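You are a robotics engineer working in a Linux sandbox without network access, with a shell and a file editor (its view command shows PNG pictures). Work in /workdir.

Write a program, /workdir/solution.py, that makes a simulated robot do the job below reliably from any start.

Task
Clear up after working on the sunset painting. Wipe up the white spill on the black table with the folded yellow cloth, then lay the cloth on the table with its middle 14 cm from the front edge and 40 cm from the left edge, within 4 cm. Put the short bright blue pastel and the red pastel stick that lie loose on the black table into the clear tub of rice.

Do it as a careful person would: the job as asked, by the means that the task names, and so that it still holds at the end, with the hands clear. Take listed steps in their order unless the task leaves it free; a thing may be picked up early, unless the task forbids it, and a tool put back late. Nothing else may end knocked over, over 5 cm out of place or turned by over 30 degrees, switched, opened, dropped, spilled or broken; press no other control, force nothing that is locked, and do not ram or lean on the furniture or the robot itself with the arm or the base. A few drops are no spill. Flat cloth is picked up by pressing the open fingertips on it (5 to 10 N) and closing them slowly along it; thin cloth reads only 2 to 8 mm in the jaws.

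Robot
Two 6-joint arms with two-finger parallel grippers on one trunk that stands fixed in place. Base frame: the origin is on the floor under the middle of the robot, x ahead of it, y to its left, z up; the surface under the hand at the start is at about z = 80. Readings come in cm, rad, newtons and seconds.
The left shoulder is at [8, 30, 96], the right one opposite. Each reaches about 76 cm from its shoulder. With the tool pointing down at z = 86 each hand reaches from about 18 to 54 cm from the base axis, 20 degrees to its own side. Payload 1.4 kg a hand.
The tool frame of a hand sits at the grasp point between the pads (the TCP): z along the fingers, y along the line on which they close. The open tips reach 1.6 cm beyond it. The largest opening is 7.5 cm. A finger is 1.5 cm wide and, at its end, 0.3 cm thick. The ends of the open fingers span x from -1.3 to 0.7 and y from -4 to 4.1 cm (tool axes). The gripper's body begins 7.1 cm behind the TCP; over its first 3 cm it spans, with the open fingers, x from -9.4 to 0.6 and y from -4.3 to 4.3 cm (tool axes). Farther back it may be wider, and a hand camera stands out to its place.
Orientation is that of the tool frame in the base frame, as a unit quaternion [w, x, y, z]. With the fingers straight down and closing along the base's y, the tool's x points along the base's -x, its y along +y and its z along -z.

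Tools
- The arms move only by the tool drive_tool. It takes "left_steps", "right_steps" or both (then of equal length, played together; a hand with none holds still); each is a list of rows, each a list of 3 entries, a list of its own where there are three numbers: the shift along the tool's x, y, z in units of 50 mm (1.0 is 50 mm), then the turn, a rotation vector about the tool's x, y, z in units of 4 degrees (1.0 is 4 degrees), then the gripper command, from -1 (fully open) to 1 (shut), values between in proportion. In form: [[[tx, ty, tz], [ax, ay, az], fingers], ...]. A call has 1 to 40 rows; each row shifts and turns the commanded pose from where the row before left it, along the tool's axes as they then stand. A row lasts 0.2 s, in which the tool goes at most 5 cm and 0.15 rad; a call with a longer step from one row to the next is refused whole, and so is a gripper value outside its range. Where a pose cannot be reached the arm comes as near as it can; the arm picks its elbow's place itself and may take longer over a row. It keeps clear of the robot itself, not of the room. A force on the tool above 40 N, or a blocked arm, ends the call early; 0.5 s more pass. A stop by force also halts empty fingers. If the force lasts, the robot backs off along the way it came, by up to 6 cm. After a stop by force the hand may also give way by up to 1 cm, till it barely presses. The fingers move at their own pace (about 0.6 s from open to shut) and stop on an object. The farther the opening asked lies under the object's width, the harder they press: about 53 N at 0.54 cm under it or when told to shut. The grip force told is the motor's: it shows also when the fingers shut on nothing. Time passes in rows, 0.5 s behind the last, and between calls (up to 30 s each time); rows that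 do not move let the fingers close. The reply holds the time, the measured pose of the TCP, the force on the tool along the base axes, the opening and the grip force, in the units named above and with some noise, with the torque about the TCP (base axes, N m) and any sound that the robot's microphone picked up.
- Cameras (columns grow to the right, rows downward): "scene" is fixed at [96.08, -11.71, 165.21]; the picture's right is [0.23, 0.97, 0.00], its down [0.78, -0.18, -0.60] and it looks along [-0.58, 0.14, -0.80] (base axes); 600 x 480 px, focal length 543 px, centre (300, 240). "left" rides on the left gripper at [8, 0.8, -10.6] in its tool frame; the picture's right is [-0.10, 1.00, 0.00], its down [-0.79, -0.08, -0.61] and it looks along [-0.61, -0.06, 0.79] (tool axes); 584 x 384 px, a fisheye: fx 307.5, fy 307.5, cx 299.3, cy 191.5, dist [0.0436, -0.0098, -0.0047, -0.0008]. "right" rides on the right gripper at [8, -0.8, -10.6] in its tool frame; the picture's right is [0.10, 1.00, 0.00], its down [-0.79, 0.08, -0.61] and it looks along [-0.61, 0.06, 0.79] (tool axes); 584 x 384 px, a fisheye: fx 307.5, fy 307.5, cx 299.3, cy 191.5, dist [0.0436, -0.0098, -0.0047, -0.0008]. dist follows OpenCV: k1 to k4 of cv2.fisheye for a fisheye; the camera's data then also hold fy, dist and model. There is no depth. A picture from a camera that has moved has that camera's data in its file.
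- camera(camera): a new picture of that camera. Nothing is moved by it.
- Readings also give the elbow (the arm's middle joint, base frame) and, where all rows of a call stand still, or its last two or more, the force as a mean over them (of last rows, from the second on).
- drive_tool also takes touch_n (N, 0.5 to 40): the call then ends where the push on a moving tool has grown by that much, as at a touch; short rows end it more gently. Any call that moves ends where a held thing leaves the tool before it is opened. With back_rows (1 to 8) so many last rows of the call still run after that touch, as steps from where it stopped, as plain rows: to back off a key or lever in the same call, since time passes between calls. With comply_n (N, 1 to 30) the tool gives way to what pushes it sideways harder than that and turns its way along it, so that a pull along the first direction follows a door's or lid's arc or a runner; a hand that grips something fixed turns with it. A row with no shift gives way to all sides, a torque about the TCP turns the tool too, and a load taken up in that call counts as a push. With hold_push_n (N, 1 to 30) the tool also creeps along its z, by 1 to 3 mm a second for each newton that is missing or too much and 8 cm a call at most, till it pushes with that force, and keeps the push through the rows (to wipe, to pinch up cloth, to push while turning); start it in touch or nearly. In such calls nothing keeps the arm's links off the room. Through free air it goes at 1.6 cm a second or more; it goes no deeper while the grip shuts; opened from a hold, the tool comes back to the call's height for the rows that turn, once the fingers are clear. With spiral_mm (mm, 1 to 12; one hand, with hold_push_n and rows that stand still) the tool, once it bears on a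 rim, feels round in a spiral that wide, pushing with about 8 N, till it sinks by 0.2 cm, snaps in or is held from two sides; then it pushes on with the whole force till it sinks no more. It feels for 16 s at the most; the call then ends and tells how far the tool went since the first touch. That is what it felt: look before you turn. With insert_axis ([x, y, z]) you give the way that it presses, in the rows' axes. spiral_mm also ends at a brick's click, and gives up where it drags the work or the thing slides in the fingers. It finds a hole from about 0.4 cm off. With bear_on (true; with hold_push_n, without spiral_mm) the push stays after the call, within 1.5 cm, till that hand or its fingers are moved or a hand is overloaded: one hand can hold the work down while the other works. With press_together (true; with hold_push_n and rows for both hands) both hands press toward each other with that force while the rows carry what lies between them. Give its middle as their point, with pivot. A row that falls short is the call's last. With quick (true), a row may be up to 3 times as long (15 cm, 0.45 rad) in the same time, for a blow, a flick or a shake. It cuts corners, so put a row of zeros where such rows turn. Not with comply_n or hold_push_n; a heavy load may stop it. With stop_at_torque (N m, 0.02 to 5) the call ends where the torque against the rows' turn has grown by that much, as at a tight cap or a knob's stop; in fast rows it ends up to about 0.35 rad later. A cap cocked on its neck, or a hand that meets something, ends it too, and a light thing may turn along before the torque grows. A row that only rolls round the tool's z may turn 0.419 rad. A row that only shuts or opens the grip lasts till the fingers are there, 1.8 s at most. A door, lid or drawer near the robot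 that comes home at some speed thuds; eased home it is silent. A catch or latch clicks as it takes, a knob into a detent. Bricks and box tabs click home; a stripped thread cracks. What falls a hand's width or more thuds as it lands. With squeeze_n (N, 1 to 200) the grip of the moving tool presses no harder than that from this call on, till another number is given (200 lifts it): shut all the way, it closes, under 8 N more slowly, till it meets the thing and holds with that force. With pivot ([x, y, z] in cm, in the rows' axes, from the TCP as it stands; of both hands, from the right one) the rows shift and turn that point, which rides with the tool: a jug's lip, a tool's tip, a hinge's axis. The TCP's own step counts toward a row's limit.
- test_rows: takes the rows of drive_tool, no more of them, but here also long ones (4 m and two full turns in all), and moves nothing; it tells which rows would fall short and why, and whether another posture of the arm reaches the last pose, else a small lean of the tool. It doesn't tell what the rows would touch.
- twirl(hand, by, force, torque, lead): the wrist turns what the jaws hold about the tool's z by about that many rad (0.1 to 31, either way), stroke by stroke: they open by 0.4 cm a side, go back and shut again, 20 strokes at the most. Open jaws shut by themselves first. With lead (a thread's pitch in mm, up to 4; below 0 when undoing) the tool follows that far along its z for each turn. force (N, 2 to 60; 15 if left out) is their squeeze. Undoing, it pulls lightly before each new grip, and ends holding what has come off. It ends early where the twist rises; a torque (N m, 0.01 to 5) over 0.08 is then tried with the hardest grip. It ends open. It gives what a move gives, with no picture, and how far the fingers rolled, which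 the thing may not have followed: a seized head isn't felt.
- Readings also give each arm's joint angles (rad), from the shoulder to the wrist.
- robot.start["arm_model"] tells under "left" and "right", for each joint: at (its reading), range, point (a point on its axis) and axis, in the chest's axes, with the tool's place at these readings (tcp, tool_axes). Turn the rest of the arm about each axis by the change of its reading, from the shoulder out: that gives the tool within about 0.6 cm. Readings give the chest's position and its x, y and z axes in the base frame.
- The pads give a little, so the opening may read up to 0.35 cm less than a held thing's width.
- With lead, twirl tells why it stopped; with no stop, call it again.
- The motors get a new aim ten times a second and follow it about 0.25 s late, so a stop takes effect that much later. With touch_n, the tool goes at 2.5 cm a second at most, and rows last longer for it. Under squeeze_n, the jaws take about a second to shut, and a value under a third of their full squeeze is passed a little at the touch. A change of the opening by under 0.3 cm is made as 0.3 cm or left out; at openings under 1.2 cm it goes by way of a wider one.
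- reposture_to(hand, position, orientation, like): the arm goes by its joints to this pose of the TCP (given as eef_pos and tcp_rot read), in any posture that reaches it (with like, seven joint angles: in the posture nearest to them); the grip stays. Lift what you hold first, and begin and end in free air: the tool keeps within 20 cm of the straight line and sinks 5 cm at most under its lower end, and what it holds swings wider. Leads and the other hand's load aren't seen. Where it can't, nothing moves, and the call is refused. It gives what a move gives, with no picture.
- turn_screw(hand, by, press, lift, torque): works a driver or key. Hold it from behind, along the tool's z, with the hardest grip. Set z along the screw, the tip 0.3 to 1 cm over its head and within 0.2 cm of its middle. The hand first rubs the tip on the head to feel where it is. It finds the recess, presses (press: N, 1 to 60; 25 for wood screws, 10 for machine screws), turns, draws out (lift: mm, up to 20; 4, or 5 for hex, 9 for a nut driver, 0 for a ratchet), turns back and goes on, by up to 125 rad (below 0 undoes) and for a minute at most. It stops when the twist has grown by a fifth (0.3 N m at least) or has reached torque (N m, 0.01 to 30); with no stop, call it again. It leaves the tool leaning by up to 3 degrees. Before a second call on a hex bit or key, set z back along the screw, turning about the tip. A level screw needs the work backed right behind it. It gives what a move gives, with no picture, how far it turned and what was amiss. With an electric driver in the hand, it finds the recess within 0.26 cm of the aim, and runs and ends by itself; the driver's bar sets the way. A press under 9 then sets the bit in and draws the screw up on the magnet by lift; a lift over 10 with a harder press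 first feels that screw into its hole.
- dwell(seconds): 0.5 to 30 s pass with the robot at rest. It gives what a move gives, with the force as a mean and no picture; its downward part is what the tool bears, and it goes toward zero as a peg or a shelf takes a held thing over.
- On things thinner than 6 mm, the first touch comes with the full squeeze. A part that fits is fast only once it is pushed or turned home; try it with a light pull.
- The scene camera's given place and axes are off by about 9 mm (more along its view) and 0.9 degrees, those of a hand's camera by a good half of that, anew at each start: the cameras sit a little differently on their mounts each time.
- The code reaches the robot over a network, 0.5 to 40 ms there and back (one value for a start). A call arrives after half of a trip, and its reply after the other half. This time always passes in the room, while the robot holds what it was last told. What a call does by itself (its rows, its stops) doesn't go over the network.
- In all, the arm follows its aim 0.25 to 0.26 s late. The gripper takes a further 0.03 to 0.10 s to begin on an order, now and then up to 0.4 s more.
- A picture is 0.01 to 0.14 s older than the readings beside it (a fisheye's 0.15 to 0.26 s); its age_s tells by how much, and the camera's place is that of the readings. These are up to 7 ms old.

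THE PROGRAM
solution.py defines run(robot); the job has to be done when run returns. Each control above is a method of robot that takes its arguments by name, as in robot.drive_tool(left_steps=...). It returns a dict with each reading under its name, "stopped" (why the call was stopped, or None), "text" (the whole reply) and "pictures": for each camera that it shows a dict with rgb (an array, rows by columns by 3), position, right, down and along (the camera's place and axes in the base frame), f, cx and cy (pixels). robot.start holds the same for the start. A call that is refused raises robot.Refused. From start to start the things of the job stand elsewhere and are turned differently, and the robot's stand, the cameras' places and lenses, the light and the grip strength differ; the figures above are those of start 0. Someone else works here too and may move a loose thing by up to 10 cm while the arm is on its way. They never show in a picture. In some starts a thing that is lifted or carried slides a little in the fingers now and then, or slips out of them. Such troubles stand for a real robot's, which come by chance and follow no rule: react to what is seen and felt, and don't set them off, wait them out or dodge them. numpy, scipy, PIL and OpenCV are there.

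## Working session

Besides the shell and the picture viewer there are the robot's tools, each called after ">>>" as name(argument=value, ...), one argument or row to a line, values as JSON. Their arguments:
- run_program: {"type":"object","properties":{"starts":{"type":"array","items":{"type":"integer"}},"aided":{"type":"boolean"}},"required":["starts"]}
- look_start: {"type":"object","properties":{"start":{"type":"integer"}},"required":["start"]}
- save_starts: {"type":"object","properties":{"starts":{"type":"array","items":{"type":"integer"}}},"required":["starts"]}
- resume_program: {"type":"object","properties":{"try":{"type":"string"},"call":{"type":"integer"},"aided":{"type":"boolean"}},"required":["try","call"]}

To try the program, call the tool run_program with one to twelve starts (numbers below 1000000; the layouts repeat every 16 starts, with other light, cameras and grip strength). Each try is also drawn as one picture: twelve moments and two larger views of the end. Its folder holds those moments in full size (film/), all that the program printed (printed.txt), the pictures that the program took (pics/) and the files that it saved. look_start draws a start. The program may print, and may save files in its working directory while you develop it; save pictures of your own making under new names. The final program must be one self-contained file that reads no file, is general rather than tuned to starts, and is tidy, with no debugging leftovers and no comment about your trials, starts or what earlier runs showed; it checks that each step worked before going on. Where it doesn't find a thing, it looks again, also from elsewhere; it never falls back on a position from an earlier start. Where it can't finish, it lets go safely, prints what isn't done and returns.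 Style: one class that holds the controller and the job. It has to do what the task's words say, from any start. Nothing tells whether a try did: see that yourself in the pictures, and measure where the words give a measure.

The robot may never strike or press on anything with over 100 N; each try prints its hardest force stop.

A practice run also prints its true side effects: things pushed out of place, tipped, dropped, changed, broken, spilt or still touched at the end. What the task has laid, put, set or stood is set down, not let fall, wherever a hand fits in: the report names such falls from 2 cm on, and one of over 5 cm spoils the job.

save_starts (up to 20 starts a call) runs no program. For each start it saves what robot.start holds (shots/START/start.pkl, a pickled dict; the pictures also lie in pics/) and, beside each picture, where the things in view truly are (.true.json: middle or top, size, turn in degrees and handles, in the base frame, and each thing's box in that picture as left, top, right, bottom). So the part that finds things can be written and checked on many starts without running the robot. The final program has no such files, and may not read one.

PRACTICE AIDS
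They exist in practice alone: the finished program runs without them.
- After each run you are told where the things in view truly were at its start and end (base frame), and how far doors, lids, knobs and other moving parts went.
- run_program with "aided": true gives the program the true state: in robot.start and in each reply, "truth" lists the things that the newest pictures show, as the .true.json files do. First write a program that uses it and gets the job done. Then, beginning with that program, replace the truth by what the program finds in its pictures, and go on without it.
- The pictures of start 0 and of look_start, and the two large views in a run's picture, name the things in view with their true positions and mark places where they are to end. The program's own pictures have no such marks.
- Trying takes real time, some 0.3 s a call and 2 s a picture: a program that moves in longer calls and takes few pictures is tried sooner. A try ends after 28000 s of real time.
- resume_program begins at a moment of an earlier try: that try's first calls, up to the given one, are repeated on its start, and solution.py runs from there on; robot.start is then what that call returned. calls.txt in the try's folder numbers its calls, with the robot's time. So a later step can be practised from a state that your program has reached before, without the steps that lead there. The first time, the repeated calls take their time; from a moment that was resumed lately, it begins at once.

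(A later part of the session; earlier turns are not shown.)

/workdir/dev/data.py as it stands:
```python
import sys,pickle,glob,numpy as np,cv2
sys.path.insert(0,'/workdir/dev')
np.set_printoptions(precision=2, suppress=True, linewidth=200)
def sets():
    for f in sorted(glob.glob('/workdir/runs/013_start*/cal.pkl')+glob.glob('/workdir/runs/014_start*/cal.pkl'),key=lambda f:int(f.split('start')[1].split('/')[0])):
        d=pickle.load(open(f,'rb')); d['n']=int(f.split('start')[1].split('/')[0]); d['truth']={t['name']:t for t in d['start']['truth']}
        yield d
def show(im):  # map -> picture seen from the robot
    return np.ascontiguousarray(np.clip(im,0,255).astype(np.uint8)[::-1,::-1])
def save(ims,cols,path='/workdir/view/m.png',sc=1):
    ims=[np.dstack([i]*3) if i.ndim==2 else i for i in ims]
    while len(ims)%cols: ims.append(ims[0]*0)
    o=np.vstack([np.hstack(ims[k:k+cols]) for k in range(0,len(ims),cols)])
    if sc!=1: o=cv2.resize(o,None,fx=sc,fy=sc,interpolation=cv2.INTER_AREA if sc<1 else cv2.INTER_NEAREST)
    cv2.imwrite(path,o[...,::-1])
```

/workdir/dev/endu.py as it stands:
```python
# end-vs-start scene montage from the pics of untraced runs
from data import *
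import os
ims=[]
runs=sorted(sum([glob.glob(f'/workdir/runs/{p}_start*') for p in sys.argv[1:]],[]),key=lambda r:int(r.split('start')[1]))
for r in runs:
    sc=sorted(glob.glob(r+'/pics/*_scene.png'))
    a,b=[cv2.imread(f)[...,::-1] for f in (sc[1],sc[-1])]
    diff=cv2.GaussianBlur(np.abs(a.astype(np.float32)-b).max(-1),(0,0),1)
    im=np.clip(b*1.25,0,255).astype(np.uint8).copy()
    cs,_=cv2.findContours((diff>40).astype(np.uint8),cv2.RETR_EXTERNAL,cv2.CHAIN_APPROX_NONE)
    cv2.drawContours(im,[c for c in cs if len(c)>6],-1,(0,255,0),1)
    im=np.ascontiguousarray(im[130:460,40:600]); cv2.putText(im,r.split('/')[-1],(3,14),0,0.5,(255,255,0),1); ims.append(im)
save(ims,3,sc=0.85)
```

>>> run_program(
  starts=[1212,2221,3006,4015,6003,88003,9601,16008,320005,640002,800009,960006],
  aided=false,
)

```text
start 1212: the program ran to its end; ended at 325 s after 202 calls; force stops 0; side effects: none; picture: runs/023_start1212/film.png
truly, at the start (base frame, cm): folded cleaning cloth middle [49.4, 29.7, 81.0], turned -21.0 degrees; work table top [81.5, 4.6, 80.0], turned -90.0 degrees; cobalt pastel middle [41.4, -13.1, 80.6], turned 136.0 degrees; rice tub middle [47.8, -35.6, 82.6], turned -27.0 degrees; scarlet pastel middle [49.4, -11.8, 80.6], turned 128.0 degrees; pink pastel middle [44.2, -33.4, 80.9], turned -32.0 degrees; lavender pastel middle [42.0, -35.4, 80.8], turned -18.0 degrees; yellow pastel middle [43.8, -35.4, 80.9], turned -66.0 degrees; pale green pastel middle [42.2, -36.5, 80.9], turned -15.0 degrees; mauve pastel middle [46.9, -30.8, 80.9], turned -74.0 degrees; terracotta pastel middle [40.7, -37.5, 80.9], turned -17.0 degrees; peach pastel middle [48.6, -29.9, 80.9], turned -63.0 degrees; orange pastel middle [46.6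, -36.4, 80.9], turned 175.0 degrees; red pastel middle [45.3, -38.1, 80.9], turned -43.0 degrees; tangerine pastel middle [49.5, -31.9, 80.8], turned -64.0 degrees; brown pastel middle [44.3, -39.3, 81.1], turned -45.0 degrees
truly, at the end (base frame, cm): folded cleaning cloth middle [52.3, 33.8, 81.0], turned -29.0 degrees; work table top [81.5, 4.6, 80.0], turned -90.0 degrees; cobalt pastel middle [43.3, -29.5, 81.4], turned 122.0 degrees; rice tub middle [47.7, -35.6, 82.6], turned -26.0 degrees; scarlet pastel middle [47.3, -32.8, 82.0], turned 141.0 degrees; terracotta pastel middle [40.6, -37.5, 80.9], turned -17.0 degrees; pale green pastel middle [42.2, -36.5, 80.9], turned -15.0 degrees; lavender pastel middle [41.9, -35.4, 80.8], turned -18.0 degrees; yellow pastel middle [43.7, -35.4, 80.9], turned -66.0 degrees; brown pastel middle [44.3, -39.3, 81.1], turned -44.0 degrees; pink pastel middle [44.2, -33.4, 80.9], turned -32.0 degrees; red pastel middle [45.2, -38.1, 80.9], turned -42.0 degrees; orange pastel middle [46.6, -36.4, 80.9], turned 176.0 degrees; vermilion pastel middle [47.2, -38.5, 80.9], turned -46.0 degrees; mauve pastel middle [46.8, -30.7, 80.9], turned -75.0 degrees; violet pastel middle [50.2, -38.1, 80.8], turned -72.0 degrees
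The spill is gone, the cloth lies at its place and both pastels are in the tub.

start 2221: the program ran to its end; ended at 325 s after 214 calls; force stops 0; side effects: none; picture: runs/023_start2221/film.png
truly, at the start (base frame, cm): folded cleaning cloth middle [46.5, 18.6, 81.0], turned 22.0 degrees; work table top [76.5, -0.4, 80.0], turned -90.0 degrees; cobalt pastel middle [45.3, -16.3, 80.6], turned -144.0 degrees; rice tub middle [49.5, -37.5, 82.6], turned -101.0 degrees; scarlet pastel middle [40.1, -11.7, 80.6], turned -85.0 degrees; terracotta pastel middle [45.8, -31.2, 80.9], turned -91.0 degrees; brown pastel middle [45.0, -35.2, 81.1], turned -119.0 degrees; pale green pastel middle [47.1, -32.4, 80.9], turned -89.0 degrees; lavender pastel middle [48.1, -31.8, 80.8], turned -92.0 degrees; red pastel middle [46.4, -35.7, 80.9], turned -117.0 degrees; yellow pastel middle [48.6, -33.6, 80.9], turned -140.0 degrees; vermilion pastel middle [46.5, -37.8, 80.9], turned -120.0 degrees; orange pastel middle [48.4, -36.6, 80.9], turned 101.0 degrees; pink pastel middle [50.7, -33.5, 80.9], turned -106.0 degrees; violet pastel middle [47.8, -40.5, 80.8], turned -147.0 degrees; deep violet pastel middle [46.1, -42.7, 81.0], turned 149.0 degrees
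truly, at the end (base frame, cm): folded cleaning cloth middle [47.2, 27.8, 81.0], turned 26.0 degrees; work table top [76.5, -0.4, 80.0], turned -90.0 degrees; cobalt pastel middle [53.5, -32.2, 81.5], turned 87.0 degrees; rice tub middle [49.5, -37.5, 82.6], turned -101.0 degrees; scarlet pastel middle [51.4, -35.4, 81.6], turned -103.0 degrees; brown pastel middle [45.0, -35.2, 81.1], turned -119.0 degrees; deep violet pastel middle [46.1, -42.7, 81.0], turned 149.0 degrees; vermilion pastel middle [46.4, -37.9, 80.9], turned -118.0 degrees; black pastel middle [45.8, -45.0, 81.0], turned -151.0 degrees; red pastel middle [46.4, -35.7, 80.9], turned -115.0 degrees; terracotta pastel middle [45.7, -31.2, 80.9], turned -91.0 degrees; violet pastel middle [47.8, -40.5, 80.8], turned -147.0 degrees; orange pastel middle [48.0, -36.6, 81.0], turned 109.0 degrees; pale green pastel middle [47.1, -32.4, 80.9], turned -89.0 degrees; aubergine pastel middle [48.6, -43.5, 80.9], turned -150.0 degrees; yellow pastel middle [48.5, -33.5, 80.9], turned -142.0 degrees
The spill is gone, the cloth lies at its place and both pastels are in the tub.

start 3006: the program ran to its end; ended at 313 s after 203 calls; force stops 0; side effects: none; picture: runs/023_start3006/film.png
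truly, at the start (base frame, cm): folded cleaning cloth middle [47.8, 25.1, 81.0], turned -146.0 degrees; work table top [76.5, 4.6, 80.0], turned -90.0 degrees; cobalt pastel middle [37.1, -10.3, 80.6], turned -12.0 degrees; rice tub middle [48.8, -40.5, 82.6], turned -89.0 degrees; scarlet pastel middle [48.1, -8.1, 80.6], turned 165.0 degrees; terracotta pastel middle [43.8, -35.1, 80.9], turned -79.0 degrees; pale green pastel middle [45.4, -36.0, 80.9], turned -77.0 degrees; lavender pastel middle [46.3, -35.2, 80.8], turned -80.0 degrees; brown pastel middle [43.9, -39.1, 81.1], turned -107.0 degrees; yellow pastel middle [47.1, -36.8, 80.9], turned -128.0 degrees; red pastel middle [45.4, -39.4, 80.9], turned -105.0 degrees; pink pastel middle [49.1, -36.3, 80.9], turned -94.0 degrees; orange pastel middle [47.5, -39.8, 80.9], turned 113.0 degrees; vermilion pastel middle [46.0, -41.4, 80.9], turned -109.0 degrees; mauve pastel middle [52.6, -37.4, 80.9], turned -136.0 degrees; violet pastel middle [47.7, -43.8, 80.8], turned -135.0 degrees
truly, at the end (base frame, cm): folded cleaning cloth middle [47.7, 32.5, 81.0], turned -141.0 degrees; work table top [76.5, 4.6, 80.0], turned -90.0 degrees; cobalt pastel middle [44.3, -44.5, 81.5], turned -35.0 degrees; rice tub middle [48.6, -40.7, 82.6], turned -90.0 degrees; scarlet pastel middle [50.4, -38.6, 81.8], turned 88.0 degrees; brown pastel middle [43.8, -39.2, 81.1], turned -108.0 degrees; terracotta pastel middle [43.7, -35.1, 80.9], turned -80.0 degrees; red pastel middle [45.3, -39.5, 80.9], turned -104.0 degrees; pale green pastel middle [45.3, -36.1, 80.9], turned -76.0 degrees; vermilion pastel middle [46.0, -41.1, 80.9], turned -107.0 degrees; lavender pastel middle [46.2, -35.4, 80.8], turned -81.0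 degrees; yellow pastel middle [47.0, -37.0, 80.9], turned -129.0 degrees; orange pastel middle [47.4, -39.9, 80.9], turned 110.0 degrees; deep violet pastel middle [46.4, -46.4, 81.0], turned 160.0 degrees; violet pastel middle [47.6, -43.9, 80.8], turned -135.0 degrees; black pastel middle [46.4, -48.7, 81.0], turned -140.0 degrees
The spill is gone, the cloth lies at its place and both pastels are in the tub.

start 4015: the program ran to its end; ended at 285 s after 177 calls; force stops 0; side effects: none; picture: runs/023_start4015/film.png
truly, at the start (base frame, cm): folded cleaning cloth middle [47.5, 29.1, 81.0], turned -145.0 degrees; work table top [81.5, 4.6, 80.0], turned -90.0 degrees; cobalt pastel middle [45.0, -7.3, 80.6], turned -37.0 degrees; rice tub middle [49.3, -37.0, 82.6], turned -110.0 degrees; scarlet pastel middle [56.6, -20.8, 80.6], turned -47.0 degrees; brown pastel middle [45.2, -34.0, 81.1], turned -127.0 degrees; terracotta pastel middle [46.5, -30.2, 80.9], turned -100.0 degrees; pale green pastel middle [47.7, -31.6, 80.9], turned -97.0 degrees; red pastel middle [46.5, -34.8, 80.9], turned -125.0 degrees; lavender pastel middle [48.8, -31.2, 80.8], turned -100.0 degrees; vermilion pastel middle [46.3, -36.9, 80.9], turned -129.0 degrees; yellow pastel middle [49.0, -33.0, 80.9], turned -148.0 degrees; orange pastel middle [48.4, -35.9, 80.9], turned 93.0 degrees; pink pastel middle [51.0, -33.2, 80.9], turned -115.0 degrees; violet pastel middle [47.2, -39.7, 80.8], turned -155.0 degrees; deep violet pastel middle [45.2, -41.6, 81.0], turned 140.0 degrees
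truly, at the end (base frame, cm): folded cleaning cloth middle [53.0, 32.3, 81.0], turned -152.0 degrees; work table top [81.5, 4.6, 80.0], turned -90.0 degrees; cobalt pastel middle [51.0, -35.8, 81.5], turned 86.0 degrees; rice tub middle [49.3, -37.0, 82.6], turned -109.0 degrees; scarlet pastel middle [47.3, -40.2, 81.7], turned -26.0 degrees; black pastel middle [44.5, -43.9, 81.0], turned -160.0 degrees; deep violet pastel middle [45.2, -41.6, 81.0], turned 140.0 degrees; brown pastel middle [45.2, -34.0, 81.1], turned -127.0 degrees; vermilion pastel middle [46.3, -36.9, 80.9], turned -129.0 degrees; aubergine pastel middle [47.5, -42.8, 80.9], turned -158.0 degrees; terracotta pastel middle [46.5, -30.2, 80.9], turned -100.0 degrees; pale green pastel middle [47.7, -31.6, 80.9], turned -97.0 degrees; navy pastel middle [49.0, -43.9, 80.9], turned -163.0 degrees; yellow pastel middle [49.0, -33.0, 80.9], turned -148.0 degrees; slate grey pastel middle [50.1, -39.4, 81.1], turned -102.0 degrees; lavender pastel middle [48.8, -31.2, 80.8], turned -100.0 degrees
The spill is gone, the cloth lies at its place and both pastels are in the tub.

start 6003: the program ran to its end; ended at 288 s after 183 calls; force stops 0; side effects: none; picture: runs/023_start6003/film.png
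truly, at the start (base frame, cm): folded cleaning cloth middle [44.6, 27.9, 81.0], turned -110.0 degrees; work table top [76.5, 9.6, 80.0], turned -90.0 degrees; cobalt pastel middle [49.3, -13.2, 80.6], turned 134.0 degrees; rice tub middle [48.6, -28.7, 82.6], turned -79.0 degrees; scarlet pastel middle [56.0, -10.5, 80.6], turned -100.0 degrees; brown pastel middle [43.5, -28.2, 81.1], turned -97.0 degrees; red pastel middle [45.1, -28.2, 80.9], turned -95.0 degrees; vermilion pastel middle [46.0, -30.1, 80.9], turned -99.0 degrees; terracotta pastel middle [42.8, -24.2, 80.9], turned -69.0 degrees; pale green pastel middle [44.5, -24.9, 80.9], turned -67.0 degrees; orange pastel middle [47.2, -28.2, 80.9], turned 123.0 degrees; yellow pastel middle [46.3, -25.4, 80.9], turned -118.0 degrees; lavender pastel middle [45.2, -23.9, 80.8], turned -70.0 degrees; violet pastel middle [48.1, -32.1, 80.8], turned -125.0 degrees; deep violet pastel middle [47.4, -34.8, 81.0], turned 171.0 degrees; pink pastel middle [48.2, -24.5, 80.9], turned -84.0 degrees
truly, at the end (base frame, cm): folded cleaning cloth middle [47.7, 37.9, 81.0], turned -125.0 degrees; work table top [76.5, 9.6, 80.0], turned -90.0 degrees; cobalt pastel middle [49.7, -26.5, 81.4], turned -53.0 degrees; rice tub middle [48.6, -28.7, 82.6], turned -79.0 degrees; scarlet pastel middle [48.8, -22.4, 81.4], turned 163.0 degrees; brown pastel middle [43.5, -28.2, 81.1], turned -97.0 degrees; red pastel middle [44.9, -28.8, 80.9], turned -93.0 degrees; deep violet pastel middle [47.4, -34.8, 81.0], turned 171.0 degrees; vermilion pastel middle [45.9, -30.1, 80.9], turned -98.0 degrees; black pastel middle [48.0, -37.0, 81.0], turned -129.0 degrees; terracotta pastel middle [42.8, -24.2, 80.9], turned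 -69.0 degrees; pale green pastel middle [44.4, -24.9, 80.9], turned -67.0 degrees; violet pastel middle [48.1, -32.1, 80.8], turned -125.0 degrees; orange pastel middle [47.0, -28.4, 81.0], turned 127.0 degrees; yellow pastel middle [46.0, -25.8, 80.9], turned -119.0 degrees; aubergine pastel middle [50.0, -34.6, 80.9], turned -128.0 degrees
The spill is gone, the cloth lies at its place and both pastels are in the tub.

start 88003: the program ran to its end; ended at 255 s after 166 calls; force stops 0; side effects: none; picture: runs/023_start88003/film.png
truly, at the start (base frame, cm): folded cleaning cloth middle [44.6, 27.9, 81.0], turned -110.0 degrees; work table top [76.5, 9.6, 80.0], turned -90.0 degrees; cobalt pastel middle [49.3, -13.2, 80.6], turned 134.0 degrees; rice tub middle [48.6, -28.7, 82.6], turned -79.0 degrees; scarlet pastel middle [56.0, -10.5, 80.6], turned -100.0 degrees; brown pastel middle [43.5, -28.2, 81.1], turned -97.0 degrees; red pastel middle [45.1, -28.2, 80.9], turned -95.0 degrees; vermilion pastel middle [46.0, -30.1, 80.9], turned -99.0 degrees; terracotta pastel middle [42.8, -24.2, 80.9], turned -69.0 degrees; pale green pastel middle [44.5, -24.9, 80.9], turned -67.0 degrees; orange pastel middle [47.2, -28.2, 80.9], turned 123.0 degrees; yellow pastel middle [46.3, -25.4, 80.9], turned -118.0 degrees; lavender pastel middle [45.2, -23.9, 80.8], turned -70.0 degrees; violet pastel middle [48.1, -32.1, 80.8], turned -125.0 degrees; deep violet pastel middle [47.4, -34.8, 81.0], turned 171.0 degrees; pink pastel middle [48.2, -24.5, 80.9], turned -84.0 degrees
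truly, at the end (base frame, cm): folded cleaning cloth middle [47.9, 37.5, 81.0], turned -123.0 degrees; work table top [76.5, 9.6, 80.0], turned -90.0 degrees; cobalt pastel middle [50.0, -26.9, 81.5], turned 133.0 degrees; rice tub middle [48.6, -28.7, 82.6], turned -79.0 degrees; scarlet pastel middle [48.2, -31.3, 81.7], turned -110.0 degrees; brown pastel middle [43.5, -28.2, 81.1], turned -97.0 degrees; deep violet pastel middle [47.4, -34.8, 81.0], turned 171.0 degrees; vermilion pastel middle [46.0, -30.1, 80.9], turned -99.0 degrees; black pastel middle [48.0, -37.0, 81.0], turned -129.0 degrees; red pastel middle [45.1, -28.2, 80.9], turned -94.0 degrees; terracotta pastel middle [42.8, -24.2, 80.9], turned -69.0 degrees; violet pastel middle [48.1, -32.1, 80.8], turned -125.0 degrees; pale green pastel middle [44.5, -24.9, 80.9], turned -67.0 degrees; orange pastel middle [47.1, -28.3, 80.9], turned 123.0 degrees; aubergine pastel middle [50.0, -34.6, 80.9], turned -128.0 degrees; yellow pastel middle [46.3, -25.4, 80.9], turned -118.0 degrees
The spill is gone, the cloth lies at its place and both pastels are in the tub.

start 9601: the program ran to its end; ended at 295 s after 190 calls; force stops 0; side effects: none; picture: runs/023_start9601/film.png
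truly, at the start (base frame, cm): folded cleaning cloth middle [47.3, 31.0, 81.0], turned 33.0 degrees; work table top [76.5, 4.6, 80.0], turned -90.0 degrees; cobalt pastel middle [48.6, -9.6, 80.6], turned 125.0 degrees; rice tub middle [47.0, -34.0, 82.6], turned -15.0 degrees; scarlet pastel middle [56.5, -7.6, 80.6], turned 138.0 degrees; pink pastel middle [43.1, -32.5, 80.9], turned -20.0 degrees; lavender pastel middle [41.2, -35.0, 80.8], turned -6.0 degrees; mauve pastel middle [45.1, -29.5, 80.9], turned -62.0 degrees; yellow pastel middle [43.0, -34.6, 80.9], turned -54.0 degrees; pale green pastel middle [41.7, -36.0, 80.9], turned -3.0 degrees; terracotta pastel middle [40.4, -37.3, 80.9], turned -5.0 degrees; peach pastel middle [46.6, -28.3, 80.9], turned -52.0 degrees; orange pastel middle [46.0, -35.0, 80.9], turned -173.0 degrees; tangerine pastel middle [48.0, -30.0, 80.8], turned -52.0 degrees; red pastel middle [45.0, -36.9, 80.9], turned -31.0 degrees; brown pastel middle [44.3, -38.3, 81.1], turned -33.0 degrees
truly, at the end (base frame, cm): folded cleaning cloth middle [47.3, 32.5, 81.0], turned 42.0 degrees; work table top [76.5, 4.6, 80.0], turned -90.0 degrees; cobalt pastel middle [41.2, -29.7, 81.4], turned 144.0 degrees; rice tub middle [47.0, -34.0, 82.6], turned -15.0 degrees; scarlet pastel middle [46.5, -32.3, 81.4], turned 178.0 degrees; terracotta pastel middle [40.4, -37.3, 80.9], turned -5.0 degrees; lavender pastel middle [41.2, -35.0, 80.8], turned -9.0 degrees; pale green pastel middle [41.7, -36.0, 80.9], turned -1.0 degrees; yellow pastel middle [42.9, -34.7, 80.9], turned -50.0 degrees; pink pastel middle [42.8, -32.7, 80.9], turned -36.0 degrees; brown pastel middle [44.3, -38.3, 81.1], turned -33.0 degrees; red pastel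 middle [45.0, -37.0, 80.9], turned -30.0 degrees; orange pastel middle [46.0, -35.1, 80.9], turned -174.0 degrees; vermilion pastel middle [47.1, -37.0, 80.9], turned -35.0 degrees; mauve pastel middle [45.1, -29.4, 80.9], turned -61.0 degrees; peach pastel middle [46.6, -28.3, 80.9], turned -51.0 degrees
The spill is gone, the cloth lies at its place and both pastels are in the tub.

start 16008: the program ran to its end; ended at 272 s after 173 calls; force stops 0; side effects: none; picture: runs/023_start16008/film.png
truly, at the start (base frame, cm): folded cleaning cloth middle [45.7, 21.6, 81.0], turned -64.0 degrees; work table top [76.5, -0.4, 80.0], turned -90.0 degrees; cobalt pastel middle [49.5, -26.4, 80.6], turned -106.0 degrees; rice tub middle [44.7, -45.7, 82.6], turned -67.0 degrees; scarlet pastel middle [51.3, -19.9, 80.6], turned -153.0 degrees; lavender pastel middle [40.3, -41.8, 80.8], turned -57.0 degrees; pink pastel middle [43.4, -41.7, 80.9], turned -72.0 degrees; terracotta pastel middle [38.0, -42.6, 80.9], turned -57.0 degrees; pale green pastel middle [39.8, -42.9, 80.9], turned -54.0 degrees; yellow pastel middle [41.8, -43.0, 80.9], turned -105.0 degrees; mauve pastel middle [47.1, -41.4, 80.9], turned -113.0 degrees; peach pastel middle [48.9, -41.8, 80.9], turned -103.0 degrees; red pastel middle [41.2, -46.0, 80.9], turned -82.0 degrees; orange pastel middle [43.3, -45.6, 80.9], turned 136.0 degrees; brown pastel middle [39.7, -46.4, 81.1], turned -84.0 degrees; tangerine pastel middle [48.4, -44.0, 80.8], turned -103.0 degrees
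truly, at the end (base frame, cm): folded cleaning cloth middle [47.3, 27.4, 81.0], turned -47.0 degrees; work table top [76.5, -0.4, 80.0], turned -90.0 degrees; cobalt pastel middle [44.3, -38.5, 81.4], turned 118.0 degrees; rice tub middle [44.7, -45.7, 82.6], turned -67.0 degrees; scarlet pastel middle [45.4, -42.6, 81.6], turned 123.0 degrees; terracotta pastel middle [38.0, -42.6, 80.9], turned -57.0 degrees; pale green pastel middle [39.8, -42.9, 80.9], turned -54.0 degrees; lavender pastel middle [40.3, -41.8, 80.8], turned -59.0 degrees; brown pastel middle [39.7, -46.4, 81.1], turned -84.0 degrees; yellow pastel middle [41.7, -43.0, 80.9], turned -103.0 degrees; red pastel middle [41.2, -46.0, 80.9], turned -82.0 degrees; pink pastel middle [43.2, -41.6, 80.9], turned -78.0 degrees; orange pastel middle [43.2, -45.7, 80.9], turned 136.0 degrees; vermilion pastel middle [42.4, -47.6, 80.9], turned -86.0 degrees; mauve pastel middle [47.4, -41.2, 80.9], turned -106.0 degrees; violet pastel middle [45.0, -49.2, 80.8], turned -112.0 degrees
The spill is gone, the cloth lies at its place and both pastels are in the tub.

start 320005: the program ran to its end; ended at 327 s after 216 calls; force stops 0; side effects: none; picture: runs/023_start320005/film.png
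truly, at the start (base frame, cm): folded cleaning cloth middle [48.1, 36.8, 81.0], turned 100.0 degrees; work table top [81.5, 9.6, 80.0], turned -90.0 degrees; cobalt pastel middle [49.2, -2.6, 80.6], turned 105.0 degrees; rice tub middle [46.9, -25.7, 82.6], turned -163.0 degrees; scarlet pastel middle [54.0, -11.3, 80.6], turned -23.0 degrees; navy pastel middle [41.2, -29.6, 80.9], turned 144.0 degrees; aubergine pastel middle [41.2, -27.7, 80.9], turned 149.0 degrees; black pastel middle [38.6, -26.0, 81.0], turned 147.0 degrees; indigo pastel middle [44.3, -30.8, 81.0], turned 147.0 degrees; deep violet pastel middle [40.7, -25.2, 81.0], turned 87.0 degrees; violet pastel middle [43.4, -25.6, 80.8], turned 152.0 degrees; slate grey pastel middle [45.4, -27.7, 81.1], turned -155.0 degrees; vermilion pastel middle [45.2, -23.2, 80.9], turned 178.0 degrees; tangerine pastel middle [48.3, -29.6, 80.8], turned 161.0 degrees; orange pastel middle [47.2, -24.3, 80.9], turned 40.0 degrees; peach pastel middle [50.3, -30.3, 80.9], turned 161.0 degrees
truly, at the end (base frame, cm): folded cleaning cloth middle [53.0, 37.9, 81.0], turned 111.0 degrees; work table top [81.5, 9.6, 80.0], turned -90.0 degrees; cobalt pastel middle [53.9, -26.4, 81.5], turned 115.0 degrees; rice tub middle [46.9, -25.7, 82.6], turned -162.0 degrees; scarlet pastel middle [49.5, -26.5, 81.7], turned 15.0 degrees; navy pastel middle [41.2, -29.6, 80.9], turned 144.0 degrees; black pastel middle [38.6, -26.0, 81.0], turned 147.0 degrees; aubergine pastel middle [41.2, -27.7, 80.9], turned 149.0 degrees; indigo pastel middle [44.3, -30.8, 81.0], turned 147.0 degrees; deep violet pastel middle [40.7, -25.2, 81.0], turned 87.0 degrees; violet pastel middle [43.4, -25.6, 80.8], turned 152.0 degrees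; slate grey pastel middle [45.4, -27.7, 81.1], turned -155.0 degrees; vermilion pastel middle [45.2, -23.3, 80.9], turned 178.0 degrees; orange pastel middle [47.2, -24.3, 80.9], turned 40.0 degrees; peach pastel middle [50.3, -30.3, 80.9], turned 161.0 degrees; red pastel middle [47.0, -22.2, 80.9], turned -178.0 degrees
The spill is gone, the cloth lies at its place and both pastels are in the tub.

start 640002: the program ran to its end; ended at 370 s after 249 calls; force stops 0; side effects: none; picture: runs/023_start640002/film.png
truly, at the start (base frame, cm): folded cleaning cloth middle [46.9, 18.6, 81.0], turned 46.0 degrees; work table top [81.5, -0.4, 80.0], turned -90.0 degrees; cobalt pastel middle [47.8, -3.3, 80.6], turned 85.0 degrees; rice tub middle [48.4, -40.3, 82.6], turned 73.0 degrees; scarlet pastel middle [54.3, -15.2, 80.6], turned -29.0 degrees; indigo pastel middle [45.6, -35.3, 81.0], turned 23.0 degrees; navy pastel middle [48.4, -33.4, 80.9], turned 19.0 degrees; tangerine pastel middle [44.5, -39.2, 80.8], turned 36.0 degrees; peach pastel middle [42.7, -40.5, 80.9], turned 37.0 degrees; slate grey pastel middle [47.6, -38.0, 81.1], turned 81.0 degrees; aubergine pastel middle [49.9, -34.4, 80.9], turned 24.0 degrees; mauve pastel middle [43.8, -42.1, 80.9], turned 26.0 degrees; violet pastel middle [50.4, -37.5, 80.8], turned 27.0 degrees; black pastel middle [52.8, -33.2, 81.0], turned 23.0 degrees; deep violet pastel middle [52.3, -35.5, 81.0], turned -37.0 degrees; orange pastel middle [49.4, -41.3, 80.9], turned -85.0 degrees
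truly, at the end (base frame, cm): folded cleaning cloth middle [52.8, 26.7, 81.0], turned 46.0 degrees; work table top [81.5, -0.4, 80.0], turned -90.0 degrees; cobalt pastel middle [44.6, -45.6, 81.4], turned -17.0 degrees; rice tub middle [48.4, -40.3, 82.6], turned 73.0 degrees; scarlet pastel middle [46.6, -40.5, 81.4], turned -79.0 degrees; peach pastel middle [42.6, -40.5, 80.9], turned 37.0 degrees; mauve pastel middle [43.7, -42.1, 80.9], turned 27.0 degrees; tangerine pastel middle [44.1, -39.1, 80.9], turned 33.0 degrees; indigo pastel middle [45.6, -35.3, 81.0], turned 23.0 degrees; pink pastel middle [47.1, -44.2, 80.9], turned 58.0 degrees; slate grey pastel middle [47.9, -37.8, 81.1], turned 89.0 degrees; navy pastel middle [48.4, -33.4, 80.9], turned 19.0 degrees; yellow pastel middle [49.0, -44.3, 80.9], turned 37.0 degrees; orange pastel middle [49.6, -41.3, 80.9], turned -90.0 degrees; aubergine pastel middle [49.9, -34.4, 80.9], turned 24.0 degrees; lavender pastel middle [49.2, -46.1, 80.8], turned 80.0 degrees
The spill is gone, the cloth lies at its place and both pastels are in the tub.

start 800009: the program ran to its end; ended at 354 s after 226 calls; force stops 0; side effects: none; picture: runs/023_start800009/film.png
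truly, at the start (base frame, cm): folded cleaning cloth middle [52.2, 24.3, 81.0], turned -22.0 degrees; work table top [81.5, -0.4, 80.0], turned -90.0 degrees; cobalt pastel middle [39.0, -17.6, 80.6], turned -85.0 degrees; rice tub middle [49.8, -42.1, 82.6], turned -157.0 degrees; scarlet pastel middle [55.7, -12.3, 80.6], turned 26.0 degrees; brown pastel middle [49.2, -37.0, 81.1], turned -174.0 degrees; vermilion pastel middle [47.9, -39.8, 80.9], turned -176.0 degrees; deep violet pastel middle [43.6, -42.3, 81.0], turned 93.0 degrees; red pastel middle [49.5, -38.6, 80.9], turned -172.0 degrees; black pastel middle [41.5, -43.3, 81.0], turned 153.0 degrees; violet pastel middle [46.3, -42.4, 80.8], turned 157.0 degrees; terracotta pastel middle [52.9, -35.4, 80.9], turned -147.0 degrees; orange pastel middle [49.9, -40.7, 80.9], turned 46.0 degrees; pale green pastel middle [52.6, -37.2, 80.9], turned -144.0 degrees; aubergine pastel middle [44.3, -44.7, 80.9], turned 154.0 degrees; yellow pastel middle [52.5, -39.2, 80.9], turned 165.0 degrees
truly, at the end (base frame, cm): folded cleaning cloth middle [52.7, 27.9, 81.0], turned -30.0 degrees; work table top [81.5, -0.4, 80.0], turned -90.0 degrees; cobalt pastel middle [56.5, -41.4, 81.6], turned 131.0 degrees; rice tub middle [49.7, -42.1, 82.6], turned -157.0 degrees; scarlet pastel middle [47.8, -45.5, 81.7], turned 8.0 degrees; black pastel middle [41.4, -43.3, 81.0], turned 153.0 degrees; deep violet pastel middle [43.5, -42.3, 81.0], turned 93.0 degrees; aubergine pastel middle [44.1, -44.6, 80.9], turned 154.0 degrees; navy pastel middle [44.5, -46.6, 80.9], turned 149.0 degrees; violet pastel middle [46.3, -42.4, 80.8], turned 159.0 degrees; vermilion pastel middle [47.8, -39.8, 80.9], turned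 -176.0 degrees; slate grey pastel middle [48.4, -44.0, 81.1], turned -160.0 degrees; brown pastel middle [49.1, -37.1, 81.1], turned -174.0 degrees; indigo pastel middle [47.7, -47.5, 81.0], turned 153.0 degrees; red pastel middle [49.5, -38.6, 80.9], turned -172.0 degrees; orange pastel middle [49.9, -40.7, 80.9], turned 46.0 degrees
The spill is gone, the cloth lies at its place and both pastels are in the tub.

start 960006: the program ran to its end; ended at 300 s after 190 calls; force stops 0; side effects: none; picture: runs/023_start960006/film.png
truly, at the start (base frame, cm): folded cleaning cloth middle [48.5, 29.5, 81.0], turned -64.0 degrees; cobalt pastel middle [39.5, -10.9, 80.6], turned -5.0 degrees; rice tub middle [52.6, -39.6, 82.6], turned 117.0 degrees; scarlet pastel middle [60.7, -24.2, 80.6], turned 172.0 degrees; navy pastel middle [47.8, -34.7, 80.9], turned 64.0 degrees; indigo pastel middle [47.1, -37.9, 81.0], turned 67.0 degrees; aubergine pastel middle [49.6, -34.3, 80.9], turned 68.0 degrees; black pastel middle [50.9, -31.4, 81.0], turned 67.0 degrees; deep violet pastel middle [52.0, -33.4, 81.0], turned 7.0 degrees; slate grey pastel middle [50.4, -38.5, 81.1], turned 125.0 degrees; violet pastel middle [52.1, -36.2, 80.8], turned 71.0 degrees; tangerine pastel middle [49.0, -41.6, 80.8], turned 81.0 degrees; peach pastel middle [48.7, -43.7, 80.9], turned 81.0 degrees; vermilion pastel middle [54.7, -37.5, 80.9], turned 98.0 degrees; orange pastel middle [54.0, -39.7, 80.9], turned -40.0 degrees; mauve pastel middle [50.5, -44.0, 80.9], turned 70.0 degrees
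truly, at the end (base frame, cm): folded cleaning cloth middle [52.6, 27.9, 81.0], turned -41.0 degrees; work table top [81.5, -0.4, 80.0], turned -90.0 degrees; cobalt pastel middle [51.6, -41.1, 81.6], turned -41.0 degrees; rice tub middle [52.6, -39.6, 82.6], turned 117.0 degrees; scarlet pastel middle [54.0, -44.8, 81.8], turned 160.0 degrees; indigo pastel middle [47.1, -37.9, 81.0], turned 67.0 degrees; navy pastel middle [47.8, -34.7, 80.9], turned 64.0 degrees; tangerine pastel middle [48.9, -41.5, 80.9], turned 79.0 degrees; peach pastel middle [48.7, -43.7, 80.9], turned 81.0 degrees; aubergine pastel middle [49.6, -34.3, 80.9], turned 68.0 degrees; slate grey pastel middle [50.4, -38.5, 81.1], turned 125.0 degrees; mauve pastel middle [50.5, -44.1, 80.9], turned 72.0 degrees; black pastel middle [50.9, -31.4, 81.0], turned 67.0 degrees; violet pastel middle [52.1, -36.2, 80.8], turned 72.0 degrees; deep violet pastel middle [52.0, -33.4, 81.0], turned 7.0 degrees; orange pastel middle [54.1, -39.5, 80.9], turned -42.0 degrees
The spill is gone, the cloth lies at its place and both pastels are in the tub.
```

```bash
cd /workdir/dev; sed -i 's/im\[130:460,40:600\]/im[100:480,0:600]/; s/sc=0.85/sc=0.8/' endu.py; python3 endu.py 023; cat ../runs/023_start*/printed.txt | sort | uniq -c; grep -il -E "stopp|slip|thud" ../runs/023_start*/calls.txt
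```

```text
     12 The spill is gone, the cloth lies at its place and both pastels are in the tub.
```

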